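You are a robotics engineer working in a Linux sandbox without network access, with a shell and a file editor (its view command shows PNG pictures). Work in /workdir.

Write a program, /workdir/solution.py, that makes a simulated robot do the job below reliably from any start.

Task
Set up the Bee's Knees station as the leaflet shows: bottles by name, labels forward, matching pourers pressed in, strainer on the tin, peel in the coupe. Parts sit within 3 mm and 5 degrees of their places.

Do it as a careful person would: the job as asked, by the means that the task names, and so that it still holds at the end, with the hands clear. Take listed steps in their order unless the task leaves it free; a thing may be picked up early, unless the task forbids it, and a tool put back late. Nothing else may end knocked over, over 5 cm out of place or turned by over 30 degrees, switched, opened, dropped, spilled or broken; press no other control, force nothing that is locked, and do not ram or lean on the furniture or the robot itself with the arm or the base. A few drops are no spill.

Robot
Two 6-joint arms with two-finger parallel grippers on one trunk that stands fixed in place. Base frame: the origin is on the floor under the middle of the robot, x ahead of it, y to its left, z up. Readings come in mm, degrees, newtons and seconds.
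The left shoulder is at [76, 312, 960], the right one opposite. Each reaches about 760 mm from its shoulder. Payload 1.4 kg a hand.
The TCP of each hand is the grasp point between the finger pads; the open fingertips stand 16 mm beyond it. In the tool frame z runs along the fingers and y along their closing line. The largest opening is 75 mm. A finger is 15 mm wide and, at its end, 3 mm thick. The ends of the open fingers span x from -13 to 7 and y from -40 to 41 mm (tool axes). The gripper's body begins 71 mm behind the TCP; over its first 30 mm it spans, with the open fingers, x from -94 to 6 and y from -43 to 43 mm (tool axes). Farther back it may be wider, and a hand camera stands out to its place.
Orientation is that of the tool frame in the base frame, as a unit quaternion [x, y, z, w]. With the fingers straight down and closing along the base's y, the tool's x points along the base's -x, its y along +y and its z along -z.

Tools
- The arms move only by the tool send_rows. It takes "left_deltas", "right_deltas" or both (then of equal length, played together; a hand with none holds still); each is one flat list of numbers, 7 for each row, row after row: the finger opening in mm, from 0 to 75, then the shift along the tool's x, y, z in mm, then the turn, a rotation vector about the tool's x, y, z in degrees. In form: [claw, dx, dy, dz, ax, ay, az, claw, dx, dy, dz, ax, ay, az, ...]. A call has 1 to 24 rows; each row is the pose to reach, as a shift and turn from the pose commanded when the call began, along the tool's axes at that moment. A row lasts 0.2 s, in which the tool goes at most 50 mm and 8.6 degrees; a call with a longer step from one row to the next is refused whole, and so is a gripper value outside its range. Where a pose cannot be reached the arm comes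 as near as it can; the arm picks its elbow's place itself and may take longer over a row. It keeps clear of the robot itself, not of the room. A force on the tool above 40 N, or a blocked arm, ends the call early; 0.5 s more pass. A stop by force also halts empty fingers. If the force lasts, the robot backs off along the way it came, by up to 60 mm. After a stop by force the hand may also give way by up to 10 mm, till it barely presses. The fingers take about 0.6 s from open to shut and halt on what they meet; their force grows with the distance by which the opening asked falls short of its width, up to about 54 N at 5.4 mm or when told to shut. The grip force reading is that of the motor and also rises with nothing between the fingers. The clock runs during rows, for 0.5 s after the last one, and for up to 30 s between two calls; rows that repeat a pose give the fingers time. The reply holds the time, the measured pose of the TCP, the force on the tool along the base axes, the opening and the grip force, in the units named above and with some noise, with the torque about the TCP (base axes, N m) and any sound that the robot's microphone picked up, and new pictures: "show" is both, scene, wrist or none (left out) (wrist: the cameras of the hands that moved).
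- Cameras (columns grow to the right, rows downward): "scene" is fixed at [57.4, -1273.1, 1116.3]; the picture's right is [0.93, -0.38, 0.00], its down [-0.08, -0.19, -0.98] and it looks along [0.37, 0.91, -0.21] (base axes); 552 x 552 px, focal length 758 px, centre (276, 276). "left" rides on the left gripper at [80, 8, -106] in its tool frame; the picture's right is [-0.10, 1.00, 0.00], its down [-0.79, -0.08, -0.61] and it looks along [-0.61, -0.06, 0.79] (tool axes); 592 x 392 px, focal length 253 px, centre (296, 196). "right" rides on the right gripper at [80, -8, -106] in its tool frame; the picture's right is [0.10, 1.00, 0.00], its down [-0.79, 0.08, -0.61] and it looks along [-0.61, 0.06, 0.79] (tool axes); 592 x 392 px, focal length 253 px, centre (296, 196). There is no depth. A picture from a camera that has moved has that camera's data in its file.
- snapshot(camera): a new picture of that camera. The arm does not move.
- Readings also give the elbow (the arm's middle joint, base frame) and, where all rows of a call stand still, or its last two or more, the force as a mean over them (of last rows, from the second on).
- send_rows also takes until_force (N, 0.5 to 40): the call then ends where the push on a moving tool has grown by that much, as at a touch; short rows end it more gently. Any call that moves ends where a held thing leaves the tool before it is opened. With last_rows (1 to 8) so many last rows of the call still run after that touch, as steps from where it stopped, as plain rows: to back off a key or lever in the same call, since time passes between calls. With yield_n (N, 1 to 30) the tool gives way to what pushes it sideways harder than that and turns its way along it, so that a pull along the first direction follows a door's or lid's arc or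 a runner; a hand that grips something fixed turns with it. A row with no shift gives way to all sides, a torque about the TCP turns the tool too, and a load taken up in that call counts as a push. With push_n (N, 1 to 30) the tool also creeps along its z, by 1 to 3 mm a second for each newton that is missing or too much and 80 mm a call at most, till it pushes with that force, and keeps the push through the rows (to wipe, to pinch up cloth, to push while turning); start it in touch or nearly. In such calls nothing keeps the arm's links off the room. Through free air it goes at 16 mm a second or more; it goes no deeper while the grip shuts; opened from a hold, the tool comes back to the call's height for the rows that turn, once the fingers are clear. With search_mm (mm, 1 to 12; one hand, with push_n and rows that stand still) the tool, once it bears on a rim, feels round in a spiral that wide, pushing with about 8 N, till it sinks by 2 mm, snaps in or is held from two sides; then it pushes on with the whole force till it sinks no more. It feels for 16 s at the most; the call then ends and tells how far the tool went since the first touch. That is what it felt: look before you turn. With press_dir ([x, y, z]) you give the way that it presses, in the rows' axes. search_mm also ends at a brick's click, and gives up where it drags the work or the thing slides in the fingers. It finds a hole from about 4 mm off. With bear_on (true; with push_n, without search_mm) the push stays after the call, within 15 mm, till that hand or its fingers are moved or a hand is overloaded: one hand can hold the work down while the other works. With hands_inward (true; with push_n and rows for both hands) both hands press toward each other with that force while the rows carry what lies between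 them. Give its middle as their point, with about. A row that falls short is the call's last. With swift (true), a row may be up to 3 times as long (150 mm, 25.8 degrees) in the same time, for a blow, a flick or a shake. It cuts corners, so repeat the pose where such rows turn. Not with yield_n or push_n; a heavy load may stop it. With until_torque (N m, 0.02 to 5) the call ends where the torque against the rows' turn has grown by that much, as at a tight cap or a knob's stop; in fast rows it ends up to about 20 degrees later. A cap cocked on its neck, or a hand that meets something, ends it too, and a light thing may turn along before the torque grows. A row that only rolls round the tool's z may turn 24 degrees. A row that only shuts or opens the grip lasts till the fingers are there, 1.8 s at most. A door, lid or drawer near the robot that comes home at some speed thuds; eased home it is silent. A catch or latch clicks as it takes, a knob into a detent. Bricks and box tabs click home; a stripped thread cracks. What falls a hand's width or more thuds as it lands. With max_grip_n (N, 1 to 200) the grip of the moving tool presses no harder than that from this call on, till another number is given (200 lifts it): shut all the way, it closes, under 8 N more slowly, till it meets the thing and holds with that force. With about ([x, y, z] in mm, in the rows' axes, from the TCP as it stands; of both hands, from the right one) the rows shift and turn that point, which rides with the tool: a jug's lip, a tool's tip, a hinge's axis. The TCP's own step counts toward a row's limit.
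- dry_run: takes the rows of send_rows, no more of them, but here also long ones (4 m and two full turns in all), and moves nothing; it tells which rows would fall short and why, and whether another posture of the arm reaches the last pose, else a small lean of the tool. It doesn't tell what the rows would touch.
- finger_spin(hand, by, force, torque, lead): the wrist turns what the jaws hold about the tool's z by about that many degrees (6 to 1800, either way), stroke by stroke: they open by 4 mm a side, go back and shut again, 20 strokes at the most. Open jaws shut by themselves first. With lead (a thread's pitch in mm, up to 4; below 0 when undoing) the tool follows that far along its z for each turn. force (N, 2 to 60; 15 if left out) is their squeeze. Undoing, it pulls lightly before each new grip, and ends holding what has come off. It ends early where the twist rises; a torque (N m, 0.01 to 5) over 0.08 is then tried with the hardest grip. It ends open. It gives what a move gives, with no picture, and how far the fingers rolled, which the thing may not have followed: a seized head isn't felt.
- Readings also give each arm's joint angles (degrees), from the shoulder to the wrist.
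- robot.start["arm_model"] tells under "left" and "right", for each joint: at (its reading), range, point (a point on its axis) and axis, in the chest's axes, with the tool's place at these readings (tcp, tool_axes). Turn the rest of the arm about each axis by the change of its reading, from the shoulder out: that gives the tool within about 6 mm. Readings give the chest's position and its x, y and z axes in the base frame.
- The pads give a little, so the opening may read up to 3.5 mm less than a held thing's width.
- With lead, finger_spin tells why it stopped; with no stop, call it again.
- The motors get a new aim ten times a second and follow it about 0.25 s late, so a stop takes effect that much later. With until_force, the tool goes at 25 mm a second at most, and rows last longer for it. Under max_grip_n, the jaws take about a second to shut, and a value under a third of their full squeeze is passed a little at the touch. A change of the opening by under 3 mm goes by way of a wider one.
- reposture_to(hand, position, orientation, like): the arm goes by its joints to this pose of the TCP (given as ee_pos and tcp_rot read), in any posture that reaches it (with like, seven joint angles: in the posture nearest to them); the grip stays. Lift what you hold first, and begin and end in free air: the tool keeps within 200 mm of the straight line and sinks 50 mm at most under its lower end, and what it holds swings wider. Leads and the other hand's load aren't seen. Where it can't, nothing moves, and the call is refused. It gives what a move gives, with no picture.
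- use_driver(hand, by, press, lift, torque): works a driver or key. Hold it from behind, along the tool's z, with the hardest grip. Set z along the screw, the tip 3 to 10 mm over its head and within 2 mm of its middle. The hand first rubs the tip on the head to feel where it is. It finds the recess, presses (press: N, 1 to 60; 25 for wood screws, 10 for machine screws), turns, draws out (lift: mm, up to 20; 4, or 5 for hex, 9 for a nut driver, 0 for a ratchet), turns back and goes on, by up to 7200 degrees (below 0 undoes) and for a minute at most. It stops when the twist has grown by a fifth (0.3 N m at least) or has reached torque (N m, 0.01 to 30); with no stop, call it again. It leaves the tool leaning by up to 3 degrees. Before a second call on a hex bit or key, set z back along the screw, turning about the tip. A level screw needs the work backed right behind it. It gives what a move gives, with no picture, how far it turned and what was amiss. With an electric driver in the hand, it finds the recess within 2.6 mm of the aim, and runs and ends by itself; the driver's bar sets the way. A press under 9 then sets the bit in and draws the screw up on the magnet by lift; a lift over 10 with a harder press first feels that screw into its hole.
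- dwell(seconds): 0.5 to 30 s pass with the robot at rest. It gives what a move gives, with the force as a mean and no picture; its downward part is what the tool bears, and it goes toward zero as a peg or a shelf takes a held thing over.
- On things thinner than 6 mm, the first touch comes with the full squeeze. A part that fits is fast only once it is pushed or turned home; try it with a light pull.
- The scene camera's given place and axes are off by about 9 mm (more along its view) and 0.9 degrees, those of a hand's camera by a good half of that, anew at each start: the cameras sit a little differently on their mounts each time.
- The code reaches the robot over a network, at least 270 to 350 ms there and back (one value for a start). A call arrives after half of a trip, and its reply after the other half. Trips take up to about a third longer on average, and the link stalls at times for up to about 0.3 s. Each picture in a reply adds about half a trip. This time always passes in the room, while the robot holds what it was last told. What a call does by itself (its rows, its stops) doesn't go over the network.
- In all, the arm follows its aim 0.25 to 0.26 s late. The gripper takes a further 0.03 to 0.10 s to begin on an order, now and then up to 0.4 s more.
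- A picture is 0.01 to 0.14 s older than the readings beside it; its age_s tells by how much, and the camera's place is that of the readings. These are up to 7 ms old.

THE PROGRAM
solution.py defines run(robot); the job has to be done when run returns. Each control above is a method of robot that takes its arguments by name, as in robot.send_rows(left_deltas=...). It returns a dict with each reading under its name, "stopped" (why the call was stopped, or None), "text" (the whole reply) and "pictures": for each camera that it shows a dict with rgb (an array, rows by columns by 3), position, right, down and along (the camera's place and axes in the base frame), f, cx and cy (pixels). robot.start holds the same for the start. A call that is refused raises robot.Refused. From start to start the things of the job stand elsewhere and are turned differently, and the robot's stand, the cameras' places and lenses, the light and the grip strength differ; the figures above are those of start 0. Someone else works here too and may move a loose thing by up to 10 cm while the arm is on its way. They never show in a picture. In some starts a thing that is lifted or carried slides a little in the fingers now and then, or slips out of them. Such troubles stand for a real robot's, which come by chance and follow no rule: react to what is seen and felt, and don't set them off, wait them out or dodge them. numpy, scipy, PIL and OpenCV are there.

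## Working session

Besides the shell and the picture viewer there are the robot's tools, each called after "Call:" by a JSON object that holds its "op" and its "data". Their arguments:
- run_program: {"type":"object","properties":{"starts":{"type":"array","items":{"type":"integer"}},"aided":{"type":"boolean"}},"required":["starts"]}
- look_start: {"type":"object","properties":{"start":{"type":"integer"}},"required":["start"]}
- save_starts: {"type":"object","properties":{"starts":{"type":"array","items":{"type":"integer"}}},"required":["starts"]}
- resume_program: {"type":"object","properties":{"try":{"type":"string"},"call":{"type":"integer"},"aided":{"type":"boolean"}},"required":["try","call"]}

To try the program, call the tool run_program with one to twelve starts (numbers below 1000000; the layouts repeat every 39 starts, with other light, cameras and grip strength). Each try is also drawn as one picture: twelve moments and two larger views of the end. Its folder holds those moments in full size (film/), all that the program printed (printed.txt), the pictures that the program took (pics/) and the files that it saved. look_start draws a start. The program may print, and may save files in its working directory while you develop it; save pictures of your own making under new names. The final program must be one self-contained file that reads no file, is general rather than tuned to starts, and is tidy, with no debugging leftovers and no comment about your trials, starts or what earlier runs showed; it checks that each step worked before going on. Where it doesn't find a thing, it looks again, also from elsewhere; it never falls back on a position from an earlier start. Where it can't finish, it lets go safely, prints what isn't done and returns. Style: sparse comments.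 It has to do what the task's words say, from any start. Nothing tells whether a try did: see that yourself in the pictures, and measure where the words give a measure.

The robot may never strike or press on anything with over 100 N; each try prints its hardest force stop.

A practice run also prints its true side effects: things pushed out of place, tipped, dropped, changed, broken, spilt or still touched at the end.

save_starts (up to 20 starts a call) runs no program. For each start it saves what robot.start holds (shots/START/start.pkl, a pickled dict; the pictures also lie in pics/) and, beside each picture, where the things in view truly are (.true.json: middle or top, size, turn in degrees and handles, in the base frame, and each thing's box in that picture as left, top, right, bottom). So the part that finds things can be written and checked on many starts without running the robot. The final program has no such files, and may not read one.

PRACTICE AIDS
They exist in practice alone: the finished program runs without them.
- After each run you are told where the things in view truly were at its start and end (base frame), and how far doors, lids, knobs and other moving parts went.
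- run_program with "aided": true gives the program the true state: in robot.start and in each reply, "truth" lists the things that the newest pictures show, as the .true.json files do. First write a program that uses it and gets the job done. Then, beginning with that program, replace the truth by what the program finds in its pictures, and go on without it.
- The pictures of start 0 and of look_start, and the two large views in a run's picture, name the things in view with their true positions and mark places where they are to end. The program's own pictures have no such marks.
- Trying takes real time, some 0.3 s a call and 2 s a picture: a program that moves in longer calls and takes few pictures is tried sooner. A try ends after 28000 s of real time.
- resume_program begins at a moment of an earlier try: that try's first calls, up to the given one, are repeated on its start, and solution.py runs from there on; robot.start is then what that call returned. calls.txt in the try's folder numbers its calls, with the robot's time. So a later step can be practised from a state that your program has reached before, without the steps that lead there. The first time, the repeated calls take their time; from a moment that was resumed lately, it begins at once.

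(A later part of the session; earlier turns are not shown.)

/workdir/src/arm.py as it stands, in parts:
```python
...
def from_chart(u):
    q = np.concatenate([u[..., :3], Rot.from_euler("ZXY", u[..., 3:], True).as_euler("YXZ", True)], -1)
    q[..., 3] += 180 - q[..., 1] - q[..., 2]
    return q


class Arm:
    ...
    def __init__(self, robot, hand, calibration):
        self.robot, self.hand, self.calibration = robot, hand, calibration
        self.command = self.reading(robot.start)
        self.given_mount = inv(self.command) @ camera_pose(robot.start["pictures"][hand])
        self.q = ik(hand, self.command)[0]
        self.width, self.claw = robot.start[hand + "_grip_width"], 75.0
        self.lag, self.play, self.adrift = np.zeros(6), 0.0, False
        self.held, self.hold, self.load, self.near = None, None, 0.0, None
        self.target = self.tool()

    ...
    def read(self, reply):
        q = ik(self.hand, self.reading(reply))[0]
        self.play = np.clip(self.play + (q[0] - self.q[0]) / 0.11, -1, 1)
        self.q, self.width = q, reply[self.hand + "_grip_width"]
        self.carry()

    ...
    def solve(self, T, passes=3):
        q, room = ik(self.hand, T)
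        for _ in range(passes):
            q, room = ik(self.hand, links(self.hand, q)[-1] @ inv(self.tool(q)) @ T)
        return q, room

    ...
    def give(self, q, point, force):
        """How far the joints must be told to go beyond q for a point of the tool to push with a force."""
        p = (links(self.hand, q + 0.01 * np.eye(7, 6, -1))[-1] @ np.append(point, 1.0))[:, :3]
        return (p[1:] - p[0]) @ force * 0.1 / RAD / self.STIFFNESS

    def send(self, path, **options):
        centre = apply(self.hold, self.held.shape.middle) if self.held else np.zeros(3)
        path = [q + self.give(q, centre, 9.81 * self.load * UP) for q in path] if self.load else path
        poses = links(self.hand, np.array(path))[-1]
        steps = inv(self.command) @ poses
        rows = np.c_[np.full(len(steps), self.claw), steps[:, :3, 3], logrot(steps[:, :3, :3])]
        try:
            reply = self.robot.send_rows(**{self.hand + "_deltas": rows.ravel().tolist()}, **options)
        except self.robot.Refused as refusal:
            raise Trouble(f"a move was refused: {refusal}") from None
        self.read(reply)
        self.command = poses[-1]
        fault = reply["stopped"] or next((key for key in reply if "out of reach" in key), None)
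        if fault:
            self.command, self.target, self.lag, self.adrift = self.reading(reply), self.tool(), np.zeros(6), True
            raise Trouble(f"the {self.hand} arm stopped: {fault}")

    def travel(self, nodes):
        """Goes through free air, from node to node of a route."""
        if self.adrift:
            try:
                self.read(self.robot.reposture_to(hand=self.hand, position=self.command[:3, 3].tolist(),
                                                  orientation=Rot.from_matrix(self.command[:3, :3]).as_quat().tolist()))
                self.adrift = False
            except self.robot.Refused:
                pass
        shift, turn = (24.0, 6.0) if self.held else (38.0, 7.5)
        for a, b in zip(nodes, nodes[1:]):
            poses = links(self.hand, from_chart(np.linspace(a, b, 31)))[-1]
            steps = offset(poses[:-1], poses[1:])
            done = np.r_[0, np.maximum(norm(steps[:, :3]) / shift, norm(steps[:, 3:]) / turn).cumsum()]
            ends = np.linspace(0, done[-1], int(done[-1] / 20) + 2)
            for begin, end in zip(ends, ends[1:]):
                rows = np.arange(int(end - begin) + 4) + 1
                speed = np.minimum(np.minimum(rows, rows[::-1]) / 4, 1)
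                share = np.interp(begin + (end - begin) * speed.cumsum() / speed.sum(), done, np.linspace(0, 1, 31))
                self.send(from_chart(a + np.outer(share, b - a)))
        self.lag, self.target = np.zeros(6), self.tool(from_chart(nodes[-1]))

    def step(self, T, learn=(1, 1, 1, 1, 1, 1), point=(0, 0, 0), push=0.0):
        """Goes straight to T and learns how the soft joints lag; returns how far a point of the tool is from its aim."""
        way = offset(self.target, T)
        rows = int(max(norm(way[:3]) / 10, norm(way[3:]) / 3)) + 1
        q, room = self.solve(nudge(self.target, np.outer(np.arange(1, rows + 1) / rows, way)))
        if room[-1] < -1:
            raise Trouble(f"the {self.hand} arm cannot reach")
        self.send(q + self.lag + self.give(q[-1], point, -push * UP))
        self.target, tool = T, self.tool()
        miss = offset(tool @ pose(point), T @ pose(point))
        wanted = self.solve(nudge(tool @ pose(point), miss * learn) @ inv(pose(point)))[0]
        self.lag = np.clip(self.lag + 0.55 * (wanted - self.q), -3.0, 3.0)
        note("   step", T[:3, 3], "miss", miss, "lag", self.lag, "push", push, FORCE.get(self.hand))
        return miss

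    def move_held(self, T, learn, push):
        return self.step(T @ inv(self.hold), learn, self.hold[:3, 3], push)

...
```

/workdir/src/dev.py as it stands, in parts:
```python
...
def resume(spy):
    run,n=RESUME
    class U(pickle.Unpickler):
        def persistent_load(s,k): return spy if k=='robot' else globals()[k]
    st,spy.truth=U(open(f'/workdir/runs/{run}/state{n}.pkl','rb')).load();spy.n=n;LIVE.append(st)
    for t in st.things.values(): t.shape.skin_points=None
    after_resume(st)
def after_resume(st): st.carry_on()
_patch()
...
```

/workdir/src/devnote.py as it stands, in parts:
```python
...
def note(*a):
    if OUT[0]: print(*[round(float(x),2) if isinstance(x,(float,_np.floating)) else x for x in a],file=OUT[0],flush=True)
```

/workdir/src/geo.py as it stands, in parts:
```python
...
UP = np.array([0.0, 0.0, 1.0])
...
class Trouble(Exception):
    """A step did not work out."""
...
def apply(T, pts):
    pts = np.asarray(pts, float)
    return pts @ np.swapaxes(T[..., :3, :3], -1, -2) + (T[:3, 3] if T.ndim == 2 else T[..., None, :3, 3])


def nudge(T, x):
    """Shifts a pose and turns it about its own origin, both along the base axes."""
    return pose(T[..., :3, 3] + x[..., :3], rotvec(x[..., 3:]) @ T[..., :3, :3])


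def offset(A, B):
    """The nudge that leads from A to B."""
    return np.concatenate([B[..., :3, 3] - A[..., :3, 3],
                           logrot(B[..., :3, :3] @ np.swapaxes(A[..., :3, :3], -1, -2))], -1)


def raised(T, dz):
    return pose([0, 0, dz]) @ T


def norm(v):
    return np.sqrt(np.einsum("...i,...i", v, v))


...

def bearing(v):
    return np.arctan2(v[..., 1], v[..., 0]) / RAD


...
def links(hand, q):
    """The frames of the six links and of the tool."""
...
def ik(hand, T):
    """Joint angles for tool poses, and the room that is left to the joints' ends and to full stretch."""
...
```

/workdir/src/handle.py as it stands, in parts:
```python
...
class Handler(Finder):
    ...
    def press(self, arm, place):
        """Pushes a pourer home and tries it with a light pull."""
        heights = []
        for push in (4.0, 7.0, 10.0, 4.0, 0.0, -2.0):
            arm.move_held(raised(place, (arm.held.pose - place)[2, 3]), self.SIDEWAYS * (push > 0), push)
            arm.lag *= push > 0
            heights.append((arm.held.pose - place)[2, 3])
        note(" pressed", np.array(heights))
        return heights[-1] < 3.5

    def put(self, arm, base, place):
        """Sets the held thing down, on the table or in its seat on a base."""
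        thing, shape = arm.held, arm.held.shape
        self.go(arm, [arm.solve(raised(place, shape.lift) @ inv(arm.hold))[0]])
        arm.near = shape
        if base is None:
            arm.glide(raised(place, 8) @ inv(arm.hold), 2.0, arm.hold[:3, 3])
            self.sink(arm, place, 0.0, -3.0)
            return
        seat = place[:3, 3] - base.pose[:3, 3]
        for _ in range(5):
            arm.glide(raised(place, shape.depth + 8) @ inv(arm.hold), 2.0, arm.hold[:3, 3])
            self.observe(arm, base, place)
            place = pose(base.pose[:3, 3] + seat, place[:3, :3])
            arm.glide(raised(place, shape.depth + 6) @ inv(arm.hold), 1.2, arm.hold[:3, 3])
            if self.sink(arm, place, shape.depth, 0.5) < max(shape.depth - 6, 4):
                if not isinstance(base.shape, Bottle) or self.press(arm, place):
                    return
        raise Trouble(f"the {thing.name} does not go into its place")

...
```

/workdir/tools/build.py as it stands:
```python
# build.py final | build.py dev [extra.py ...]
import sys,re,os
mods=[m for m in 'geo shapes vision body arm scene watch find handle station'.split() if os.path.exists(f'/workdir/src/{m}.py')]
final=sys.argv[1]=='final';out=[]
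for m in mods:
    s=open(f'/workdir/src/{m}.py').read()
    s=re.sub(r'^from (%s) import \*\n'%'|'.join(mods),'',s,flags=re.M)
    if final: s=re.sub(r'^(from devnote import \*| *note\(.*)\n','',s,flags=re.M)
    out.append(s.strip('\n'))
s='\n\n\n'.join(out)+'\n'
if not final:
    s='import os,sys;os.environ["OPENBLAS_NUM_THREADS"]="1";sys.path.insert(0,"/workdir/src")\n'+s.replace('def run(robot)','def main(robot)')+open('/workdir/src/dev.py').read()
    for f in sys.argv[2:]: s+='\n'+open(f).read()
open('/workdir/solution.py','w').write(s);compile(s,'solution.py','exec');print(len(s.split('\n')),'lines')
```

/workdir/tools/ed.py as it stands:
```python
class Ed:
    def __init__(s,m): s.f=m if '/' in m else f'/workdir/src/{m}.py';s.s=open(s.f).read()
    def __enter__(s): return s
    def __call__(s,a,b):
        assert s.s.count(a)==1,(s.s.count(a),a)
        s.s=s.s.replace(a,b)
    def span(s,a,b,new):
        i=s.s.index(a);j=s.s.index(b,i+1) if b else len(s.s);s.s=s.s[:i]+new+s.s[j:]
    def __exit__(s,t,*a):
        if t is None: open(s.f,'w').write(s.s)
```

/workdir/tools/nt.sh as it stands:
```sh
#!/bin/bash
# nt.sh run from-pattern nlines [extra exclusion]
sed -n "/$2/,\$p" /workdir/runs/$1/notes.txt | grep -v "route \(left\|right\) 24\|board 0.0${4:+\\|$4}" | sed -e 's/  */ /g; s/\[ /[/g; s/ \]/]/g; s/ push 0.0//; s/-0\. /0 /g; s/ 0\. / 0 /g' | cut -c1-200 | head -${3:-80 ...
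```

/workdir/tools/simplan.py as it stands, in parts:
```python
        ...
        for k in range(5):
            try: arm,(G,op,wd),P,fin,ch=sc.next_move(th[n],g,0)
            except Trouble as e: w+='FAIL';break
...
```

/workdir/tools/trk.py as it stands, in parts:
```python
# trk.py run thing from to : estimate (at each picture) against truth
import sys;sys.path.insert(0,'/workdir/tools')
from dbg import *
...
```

Call:
{"op": "resume_program", "data": {"try": "025_start0", "call": 543, "aided": true}}

```text
start 0: the program ran to its end; ended at 1054 s after 67 calls; force stops 0; side effects: bk pourer gin is still touched; picture: runs/026_start0/film.png
truly, at the start (base frame, mm): station board middle [480.0, -45.0, 752.0], turned -90.0 degrees; gin service bottle middle [663.0, 230.0, 825.0], turned -99.0 degrees; lemon service bottle middle [571.0, 263.0, 825.0], turned 102.0 degrees; honey service bottle middle [546.0, 166.0, 825.0], turned 88.0 degrees; gold shaking tin middle [691.0, -406.0, 800.0], turned -167.0 degrees; gold strainer middle [477.0, -365.0, 746.0], turned -180.0 degrees; gold jigger middle [565.0, 383.0, 786.0], turned 145.0 degrees; service coupe middle [449.0, 294.0, 799.0], turned 175.0 degrees; lemon peel curl middle [420.0, -489.0, 752.0], turned -67.0 degrees; green pourer middle [502.0, -263.0, 788.0], turned -85.0 degrees; yellow pourer middle [432.0, -269.0, 788.0], turned -85.0 degrees; orange pourer middle [572.0, -257.0, 788.0], turned -85.0 degrees; pourer holder middle [502.0, -264.0, 752.0], turned -85.0 degrees; sugar lump middle [430.0, 593.0, 752.0], turned -75.0 degrees; sugar lump middle [430.0, 627.0, 752.0], turned -105.0 degrees; sugar dish middle [430.0, 610.0, 744.0], turned -90.0 degrees
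truly, at the end (base frame, mm): station board middle [480.0, -45.0, 752.0], turned -90.0 degrees; gin service bottle middle [536.0, 49.0, 834.0], turned -92.0 degrees; lemon service bottle middle [537.0, -46.0, 834.0], turned -90.0 degrees; honey service bottle middle [535.0, -139.0, 834.0], turned -90.0 degrees; gold shaking tin middle [691.0, -406.0, 800.0], turned -167.0 degrees; gold strainer middle [477.0, -365.0, 746.0], turned -180.0 degrees; gold jigger middle [565.0, 383.0, 786.0], turned 145.0 degrees; service coupe middle [449.0, 294.0, 799.0], turned 175.0 degrees; lemon peel curl middle [420.0, -489.0, 752.0], turned -67.0 degrees; green pourer middle [536.0, 50.0, 943.0], turned -91.0 degrees; yellow pourer middle [432.0, -269.0, 788.0], turned -85.0 degrees; orange pourer middle [571.0, -257.0, 788.0], turned -85.0 degrees; station leaflet middle [721.0, -40.0, 873.0], turned -90.0 degrees; pourer holder middle [502.0, -264.0, 752.0], turned -85.0 degrees
<run_path>.Trouble: a move was refused: row 1 steps farther than a row can; nothing moved

real 66 cpu 5 calls 609 pics 10
```

```bash
cd /workdir && tools/nt.sh 026_start0 CHECKP 120 'step\|look\|pin \|plan'
```

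```text
CHECKPOINT 543 green pourer
 refit green pourer 234.0 0.51 0.38 [0.2 -0.2 0 -0.3 -1.2 -2.2]
 refit green pourer 231.0 0.52 0.37 [0. 0 0 0 0 -0.1]
 in place? green pourer [32.1 313.9 155.7 0 0. -6.6]
MOVE green pourer right [6. -3.4 35.6] 130.0 to [533.3 55.3 901.9] -89.45 True
 refit green pourer 79.6 0.49 0.38 [1.7 -0.4 0 0.2 0.2 -0.4]
 refit green pourer 79.6 0.39 0.38 [-0.1 0.3 0.1 0 -0.1 -0.4]
 gripped 28.2 29
 refit green pourer 63.8 0.4 0.35 [-0.6 -0.2 -0.5 0.2 0.3 -0.2]
 refit gin bottle 174.8 0.36 0.3 [-0.8 -0.4 -0.1 0 0.1 0.2]
 refit green pourer 249.1 0.47 0.4 [-1.2 -0.1 -0.5 -0.6 0.6 0.6]
 down 0.11
 REPLY 607 None {'heard': 'snap'}
END 609
```

```bash
cd /workdir && python - <<'EOF'
import sys;sys.path.insert(0,'/workdir/tools')
from ed import Ed
with Ed('arm') as e:
    e.span("    def send(","        steps = inv",'''    def bearing(self, q):
        """The joint angles to ask for, so that the arm stands at q under its load."""
        return q + self.give(q, apply(self.hold, self.held.shape.middle), 9.81 * self.load * UP) if self.held else q

    def send(self, path):
        poses = links(self.hand, np.array(path))[-1]
''')
    e('.tolist()}, **options)','.tolist()})')
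    e("self.send(from_chart(a + np.outer(share, b - a)))","self.send([self.bearing(q) for q in from_chart(a + np.outer(share, b - a))])")
    e.span("        way = offset(self.target, T)","        self.target, tool = T",'''        (begin, end), room = self.solve(np.array([self.target, T]))
        if room[1] < -1:
            raise Trouble(f"the {self.hand} arm cannot reach")
        first, last = ik(self.hand, self.command)[0], self.bearing(end) + self.lag + self.give(end, point, -push * UP)
        way = offset(self.command, links(self.hand, last)[-1])
        rows = int(max(norm(way[:3]) / 10, norm(way[3:]) / 3)) + 1
        share = np.arange(1, rows + 1)[:, None] / rows
        straight = self.solve(nudge(self.target, share * offset(self.target, T)))[0]
        self.send(straight + (1 - share) * (first - begin) + share * (last - end))
''')
    e("        self.q, self.width = q,","        self.sounds += reply.get(\"heard\", \"\")\n        self.q, self.width = q,")
    e("self.lag, self.play, self.adrift = np.zeros(6), 0.0, False","self.lag, self.play, self.adrift, self.sounds = np.zeros(6), 0.0, False, \"\"")
    e.s=e.s.replace('self.bearing(','self.braced(').replace('def bearing(','def braced(')
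with Ed('handle') as e:
    e.span("        heights = []","    def put(",'''        arm.sounds = ""
        for push in (3.0, 6.0, 8.0, 10.0, 12.0):
            if push < 9 or "snap" not in arm.sounds:
                arm.move_held(raised(place, (arm.held.pose - place)[2, 3]), self.SIDEWAYS, push)
                note(" pressed", push, (arm.held.pose - place)[2, 3], arm.sounds)
        arm.lag = np.zeros(6)
        arm.move_held(place, np.zeros(6), -2.0)
        note(" pulled", (arm.held.pose - place)[2, 3])
        return (arm.held.pose - place)[2, 3] < 3.5

''')
with Ed('dev') as e:
    e("    after_resume(st)\n","    for a in st.arms: a.__dict__.setdefault('sounds','');a.__dict__.setdefault('near',None)\n    after_resume(st)\n")
EOF
echo "RESUME='025_start0',543" > /tmp/x.py; python tools/build.py dev /tmp/x.py
```

```text
1931 lines
```

Call:
{"op": "resume_program", "data": {"try": "025_start0", "call": 543, "aided": true}}

```text
start 0: the program ran to its end; ended at 2168 s after 691 calls; force stops 0; side effects: bk twist is still touched; picture: runs/027_start0/film.png
truly, at the start (base frame, mm): station board middle [480.0, -45.0, 752.0], turned -90.0 degrees; gin service bottle middle [663.0, 230.0, 825.0], turned -99.0 degrees; lemon service bottle middle [571.0, 263.0, 825.0], turned 102.0 degrees; honey service bottle middle [546.0, 166.0, 825.0], turned 88.0 degrees; gold shaking tin middle [691.0, -406.0, 800.0], turned -167.0 degrees; gold strainer middle [477.0, -365.0, 746.0], turned -180.0 degrees; gold jigger middle [565.0, 383.0, 786.0], turned 145.0 degrees; service coupe middle [449.0, 294.0, 799.0], turned 175.0 degrees; lemon peel curl middle [420.0, -489.0, 752.0], turned -67.0 degrees; green pourer middle [502.0, -263.0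, 788.0], turned -85.0 degrees; yellow pourer middle [432.0, -269.0, 788.0], turned -85.0 degrees; orange pourer middle [572.0, -257.0, 788.0], turned -85.0 degrees; pourer holder middle [502.0, -264.0, 752.0], turned -85.0 degrees; sugar lump middle [430.0, 593.0, 752.0], turned -75.0 degrees; sugar lump middle [430.0, 627.0, 752.0], turned -105.0 degrees; sugar dish middle [430.0, 610.0, 744.0], turned -90.0 degrees
truly, at the end (base frame, mm): station board middle [480.0, -45.0, 752.0], turned -90.0 degrees; gin service bottle middle [536.0, 49.0, 834.0], turned -92.0 degrees; lemon service bottle middle [537.0, -46.0, 834.0], turned -89.0 degrees; honey service bottle middle [536.0, -139.0, 834.0], turned -89.0 degrees; gold shaking tin middle [429.0, 49.0, 809.0], turned -176.0 degrees; gold strainer middle [428.0, 87.0, 865.0], turned 90.0 degrees; gold jigger middle [431.0, -45.0, 795.0], turned 85.0 degrees; service coupe middle [431.0, -139.0, 808.0], turned 69.0 degrees; lemon peel curl middle [430.0, -138.0, 833.0], turned 91.0 degrees; green pourer middle [536.0, 50.0, 943.0], turned -91.0 degrees; yellow pourer middle [537.0, -45.0, 943.0], turned -90.0 degrees; orange pourer middle [536.0, -138.0, 943.0], turned -87.0 degrees; pourer holder middle [502.0, -264.0, 752.0], turned -85.0 degrees; station leaflet middle [721.0, -40.0, 873.0], turned -90.0 degrees; peel dish middle [421.0, -488.0, 744.0], turned -87.0 degrees
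f"the {thing.name} is not where it was")
<run_path>.Trouble: the peel is not where it was

real 717 cpu 46 calls 1234 pics 107
```

```bash
cd /workdir && tools/nt.sh 027_start0 ' down' 120 'step\|look\|pin \|plan'
```

```text
 down 0.73
 pressed 3.0 0.99 
 REPLY 612 None {'heard': 'snap'}
 pressed 6.0 -1.77 snap
 pressed 8.0 -2.18 snap
 pulled 1.49
 refit green pourer 245.8 0.43 0.34 [-0.1 0.2 0.1 -0.4 -0.4 -0.2]
 refit green pourer 242.6 0.43 0.33 [0.1 0 0 -0.1 -0.1 0.4]
 in place? green pourer [0. 0.1 -0.2 0 0. -0.1]
CHECKPOINT 631 yellow pourer
 refit yellow pourer 207.8 0.6 0.44 [-0.5 -0.4 -1.3 -0.3 -1. -0.4]
 refit yellow pourer 218.0 0.61 0.44 [0.2 0 0 0 -0.2 2.7]
 in place? yellow pourer [103.5 225.8 154.5 0 0. -5.3]
MOVE yellow pourer right [3.7 -4.4 36.8] 140.0 to [534.7 -39.7 901.5] -89.45 True
 refit yellow pourer 81.0 0.58 0.44 [2.1 0.2 -0.5 0 -0.2 -0.2]
 refit yellow pourer 80.2 0.55 0.51 [-0.3 0.8 -0.3 0 -0.1 0.]
 gripped 28.5 29
 refit yellow pourer 63.0 0.37 0.31 [-0.5 -0.2 0 0.1 0 0.]
 refit lemon bottle 467.6 0.51 0.36 [0.2 -0.3 -0.4 0 0 -0.4]
 refit yellow pourer 170.9 0.46 0.4 [-2.1 0.2 0.3 0.4 0.3 1.1]
 REPLY 685 None {'heard': 'snap'}
 down 0.16
 pressed 3.0 -0.31 
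 pressed 6.0 -1.22 
 pressed 8.0 -1.8 
 pressed 10.0 -2.3 
 pressed 12.0 -3.0 
 pulled 1.72
 refit yellow pourer 245.8 0.57 0.47 [1.5 -1.1 0.2 -0.5 -1. -2.4]
 refit yellow pourer 245.8 0.56 0.45 [0.3 -0.1 0 -0.1 -0.2 2.6]
 in place? yellow pourer [0.5 0.6 -1.1 0 0. 0.2]
CHECKPOINT 708 orange pourer
 refit orange pourer 206.6 0.51 0.38 [-0.7 0.7 0.1 2.1 0.9 6.6]
 refit orange pourer 206.0 0.5 0.38 [0.1 0.1 0 0 0 1.3]
 in place? orange pourer [-37.9 120.2 155. 0 0. -2.4]
MOVE orange pourer right [3.7 -4.4 36.8] 140.0 to [533.3 -132.5 902.] -89.45 True
 refit orange pourer 81.0 0.54 0.42 [2.6 1.8 -0.7 0 -0.2 0.1]
 refit orange pourer 80.2 0.52 0.45 [-0.6 -0.4 -0.2 0.1 0.1 -0.]
 gripped 28.2 29
 refit orange pourer 63.0 0.38 0.32 [-0.4 -0.1 0.6 0.1 -0.1 -0.]
 refit honey bottle 380.0 0.51 0.4 [0.1 -0.5 -0.8 0.1 0.1 0.]
 refit orange pourer 183.7 0.44 0.41 [-1. -1.5 -0.6 -1.1 -0.1 -0.1]
 REPLY 777 None {'heard': 'snap'}
 down -0.28
 pressed 3.0 -0.99 
 pressed 6.0 -1.49 
 pressed 8.0 -1.79 
 pressed 10.0 -2.79 
 pressed 12.0 -3.49 
 pulled 1.04
 refit orange pourer 227.8 0.51 0.43 [-1.6 2.1 1.2 0.6 0.7 1.7]
 refit orange pourer 227.8 0.51 0.44 [-0.1 0 0. 0 0.1 -0.6]
 in place? orange pourer [0.3 -0.1 -1. 0 0. -1.1]
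CHECKPOINT 798 tin
 refit tin 284.4 0.47 0.44 [-0.3 -1. 1.3 -0.1 -0.3 0.]
 refit tin 284.4 0.47 0.44 [0.3 0 0.1 0 -0.2 0.]
 in place? tin [-264.5 453.7 8.1 0 0. 0.]
MOVE tin right [-7.2 -2.6 72.4] 122.0 to [427.2 54.5 750.] -9.45 True
 refit tin 79.1 0.41 0.34 [-0.8 -0.3 0.6 0.3 -0.3 0.]
 refit tin 84.7 0.38 0.22 [1.7 1.3 0.1 -0.2 -0.1 -0.]
 gripped 69.4 66
 refit tin 48.2 0.41 0.15 [-0.5 0.3 1. 0.2 0.2 0.]
 refit tin 221.4 0.28 0.19 [9.7 0.5 -1.9 0.2 -3.2 0.]
 down 0.42
 refit tin 246.4 0.39 0.3 [0.8 0.4 2.2 0.3 -0.6 0.]
 refit tin 246.4 0.35 0.31 [0.1 0.3 -0.3 0.1 -0.3 0.]
 in place? tin [1.1 0.2 -0.4 0 0. -0.]
CHECKPOINT 883 strainer
 refit strainer 270.0 0.68 0.67 [-1.3 0.9 1.1 0 0 -0.]
 refit strainer 270.0 0.69 0.68 [-0.1 0 0.1 0 -0.1 0.]
 in place? strainer [-51.2 450.4 118.1 0 0. -89.9]
MOVE strainer right [56. 0 19.5] 180.0 to [476.7 -375.3 740.] -90.0 False
 refit strainer 56.0 0.76 0.66 [-1.8 -0.9 1.4 0 -0.3 -0.2]
 refit strainer 50.0 0.75 0.63 [-0.1 -0.2 -0.6 0 -0.1 0.]
 gripped 17.3 17
 refit strainer 23.0 0.67 0.55 [0.5 -0.2 -0.8 0 0 -0.3]
 down 1.19
 refit strainer 270.0 0.67 0.66 [-1.8 1.5 -0.1 -0.2 -0.1 -0.9]
 refit strainer 270.0 0.67 0.66 [-0.1 0 -0.2 -0.2 -0.2 0.]
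 in place? strainer [-48.7 502.4 118.6 0 0 -178.9]
MOVE strainer right [51.5 0 20.9] 150.0 to [426.1 54.2 860.4] 90.55 True
 refit strainer 62.0 0.68 0.56 [1.1 3.7 0.2 0 0 -0.4]
 refit strainer 88.0 0.67 0.51 [-0.1 -0.2 -0.7 0.1 0.1 0.1]
 gripped 17.3 17
 refit strainer 66.0 0.69 0.53 [1.4 -0.5 -0.4 0 -0.1 -1.5]
 refit tin 180.0 0.53 0.53 [-0.5 0.1 -0.4 0 0 0.]
 refit strainer 282.0 0.52 0.51 [-2.5 1.4 -1.4 0.2 -0.2 0.1]
 down -0.0
 refit strainer 260.0 0.58 0.56 [0.4 -0.5 0.8 0.3 -0.2 0.3]
 refit strainer 260.0 0.59 0.56 [0. 0 -0.1 0.1 -0.1 -0.]
 in place? strainer [0.6 0.7 -0.8 0 0. -0.3]
CHECKPOINT 1009 jigger
 refit jigger 248.8 0.54 0.5 [-0.8 -0.1 1.5 0.4 0.4 -0.]
 refit jigger 248.8 0.54 0.5 [0 0 0. 0.1 0 0.]
 in place? jigger [-130.6 -430. 8.7 0 0. 0.]
MOVE jigger left [-4.7 0.8 97.4] 150.0 to [428.1 -40.5 750.] -59.45 True
 refit jigger 83.6 0.72 0.67 [-0.1 -0.4 0.3 0 -0.1 0.]
 refit jigger 83.6 0.75 0.75 [0. 0.1 -0.4 0 0 -0.]
 gripped 45.4 46
 refit jigger 71.1 0.71 0.69 [0.7 0.6 0 0.3 -0.2 -0.]
 route right 20 6
 refit jigger 245.0 0.44 0.38 [-0.3 -2.2 0.3 -0.2 -0.3 -0.]
 down -0.73
 refit jigger 215.8 0.53 0.47 [-0.7 0.5 -0.6 0.2 -0.4 0.]
 refit jigger 215.8 0.53 0.47 [0.2 0.1 0 0. -0.3 -0.]
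 in place? jigger [-0.1 0 0.8 0 0. 0.]
CHECKPOINT 1097 coupe
 refit coupe 327.0 0.35 0.25 [1.4 0.8 -0.9 1.2 -1.1 0.]
 refit coupe 330.0 0.34 0.21 [-0.1 -0.2 0.3 0.1 -0.3 -0.]
 in place? coupe [-14.3 -434.2 9.4 0 0. 0.]
MOVE coupe left [17.6 -39.5 122.4] 150.0 to [429. -135.5 750.] -109.45 True
 refit coupe 103.0 0.42 0.3 [-0.2 -0.3 0.5 0.1 -0.3 -0.]
 refit coupe 99.0 0.36 0.28 [0.2 0 -1.6 0 -0.1 -0.]
 gripped 4.2 3
 refit coupe 85.5 0.27 0.24 [-0.4 -0.8 0.8 0.2 -0.3 -0.]
 route right 20 5
 refit coupe 339.5 0.28 0.27 [-4.3 0 -0.1 -0.4 0.9 -0.]
 down -0.91
 refit coupe 311.5 0.41 0.33 [1.7 0.9 -0.1 0.5 -0.5 -0.]
 refit coupe 316.0 0.41 0.32 [0.1 0.1 0.1 0.3 -0.1 -0.]
```

```bash
cd /workdir && tools/nt.sh 027_start0 'CHECKPOINT.*peel' 50 'step\|look\|plan'; python - <<'EOF'
import pickle,sys
sys.path.insert(0,'src')
D,c=pickle.load(open('runs/027_start0/log.pkl','rb'));print([(d['n'],d['hand'][0]) for d in D[-11:]])
EOF
```

```text
CHECKPOINT 1186 peel
 refit peel 229.0 0.41 0.4 [-1.5 -0.4 3.1 0 0 -1.5]
 refit peel 229.0 0.4 0.39 [-0.1 0 0.1 0 0 -0.1]
 in place? peel [9.3 350. 74.8 0 0. -22.6]
MOVE peel right [3.1 0 20.4] 160.0 to [429.5 -134.2 819.9] -89.45 True
 refit peel 70.0 0.49 0.43 [-0.2 1.6 0.1 0 0 -0.3]
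 refit peel 70.0 0.43 0.27 [-0.3 0.7 -0.3 0 0. -0.5]
 gripped 15.0 16
 refit peel 44.0 0.33 0.19 [-0.3 0.1 0.5 -0.1 0 -0.4]
 refit coupe 287.0 0.35 0.27 [0.3 0.1 0.1 0 -0.1 -0.]
 pin coupe 79.5 0.31 [0 -0.1 -0.1 0 0 -0.]
 pin coupe 61.0 0.39 [-0.2 0.2 0 0 0 -0.]
 pin coupe 71.0 0.39 [-0.1 -0.2 0.1 0 0 -0.]
 pin coupe 76.0 0.35 [0.1 0 0.1 0 0. -0.]
 refit peel 59.0 0.16 0.06 [0.1 2.1 -1.4 0.3 -0.1 0.1]
CRASH [('run', 1923), ('resume', 1918), ('after_resume', 1919), ('carry_on', 1849), ('bring', 1899), ('bring', 1838), ('put', 1776), ('observe', 1731)] Trouble('the peel is not where it was')
END 1234
[(1186, 'r'), (1191, 'r'), (1196, 'r'), (1199, 'r'), (1202, 'r'), (1206, 'r'), (1218, 'r'), (1225, 'l'), (1229, 'l'), (1232, 'l'), (1234, 'r')]
```

View /workdir/runs/027_start0/film.png

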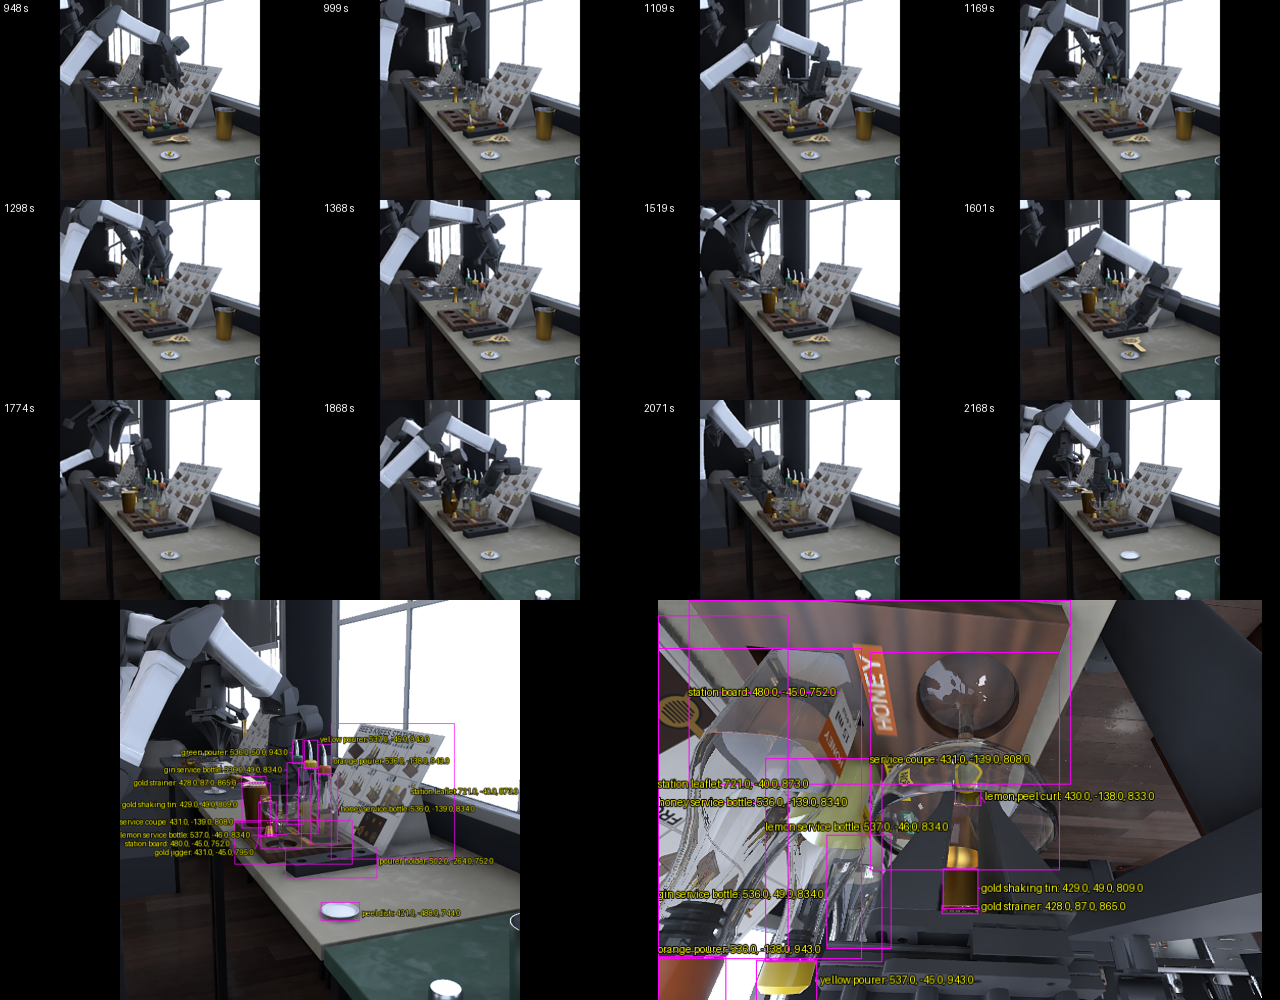

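```bash
cd /workdir && sed -i 's/try: arm,(G,op,wd),P,fin,ch=/try: arm,(G,op,wd),P,fin,ch=/' tools/simplan.py && (OPENBLAS_NUM_THREADS=1 python tools/simplan.py $(seq 0 2 38) > /tmp/a.txt & OPENBLAS_NUM_THREADS=1 python tools/simplan.py $(seq 1 2 38) > /tmp/b.txt; wait); sort -n /tmp/a.txt /tmp/b.txt | grep FAIL; python - <<'EOF'
import json
for s in range(39):
    o={}
    for c in ['scene','left','right']:
        for t in json.load(open(f'/workdir/shots/{s}/pics/000_{c}.true.json'))['things']:
            if t['name']=='orange pourer' and t['centre'][2]!=788: o=t
    if o: print(s,o['centre'],o['yaw'],o['tilt'],end=' | ')
EOF
```

```text
5 3 gib:L55 leb:L45R45 hob:L45R55 grp:R50 yep:R40 orp:FAIL ti:R58 st:R0R30 ji:R45 co:L45 pe:R20
10 2 gib:L45 leb:L45 hob:L45 grp:R40 yep:R30 orp:FAIL ti:R4 st:R0R30 ji:L15 co:L15 pe:R20
15 3 gib:L45 leb:L55 hob:L45L55 grp:R50 yep:R40 orp:FAIL ti:R58 st:R15R45 ji:L30 co:L30 pe:R20
19 2 gib:L45 leb:L45 hob:L45 grp:L50 yep:R15R40 orp:FAIL ti:R58 st:R45 ji:L30 co:L15
21 2 gib:FAIL leb:L45L45 hob:L45R55 grp:R40 yep:R30 orp:R40 ti:R58 st:R15R30 ji:L15 co:L30 pe:R20
22 3 gib:L45L45 leb:L45 hob:L45 grp:R40 yep:L40 orp:FAIL ti:R58 st:R0R30 ji:R30 co:L30 pe:R20
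26 3 gib:L45 leb:L45 hob:R45 grp:R40 yep:R0R30 orp:FAIL ti:R58 st:R15R15 ji:L15 co:L30 pe:R20
30 4 gib:L45L45 leb:L65 hob:R45 grp:R40 yep:R30 orp:FAIL ti:R58 st:R15R30 ji:L15 co:L30 pe:R20
5 [706.0, -363.0, 782.0] 70.0 0 | 10 [539.0, -246.0, 770.0] -49.0 55 | 14 [543.0, -297.0, 782.0] 36.0 0 | 15 [645.0, -324.0, 756.0] 20.0 90 | 19 [583.0, -232.0, 754.0] 54.0 90 | 22 [544.0, -268.0, 755.0] 89.0 90 | 25 [538.0, -301.0, 782.0] 87.0 0 | 26 [481.0, -373.0, 754.0] 2.0 90 | 29 [324.0, -266.0, 782.0] -173.0 0 | 30 [526.0, -252.0, 755.0] 169.0 90 | 31 [572.0, -191.0, 772.0] 163.0 49 | 
```

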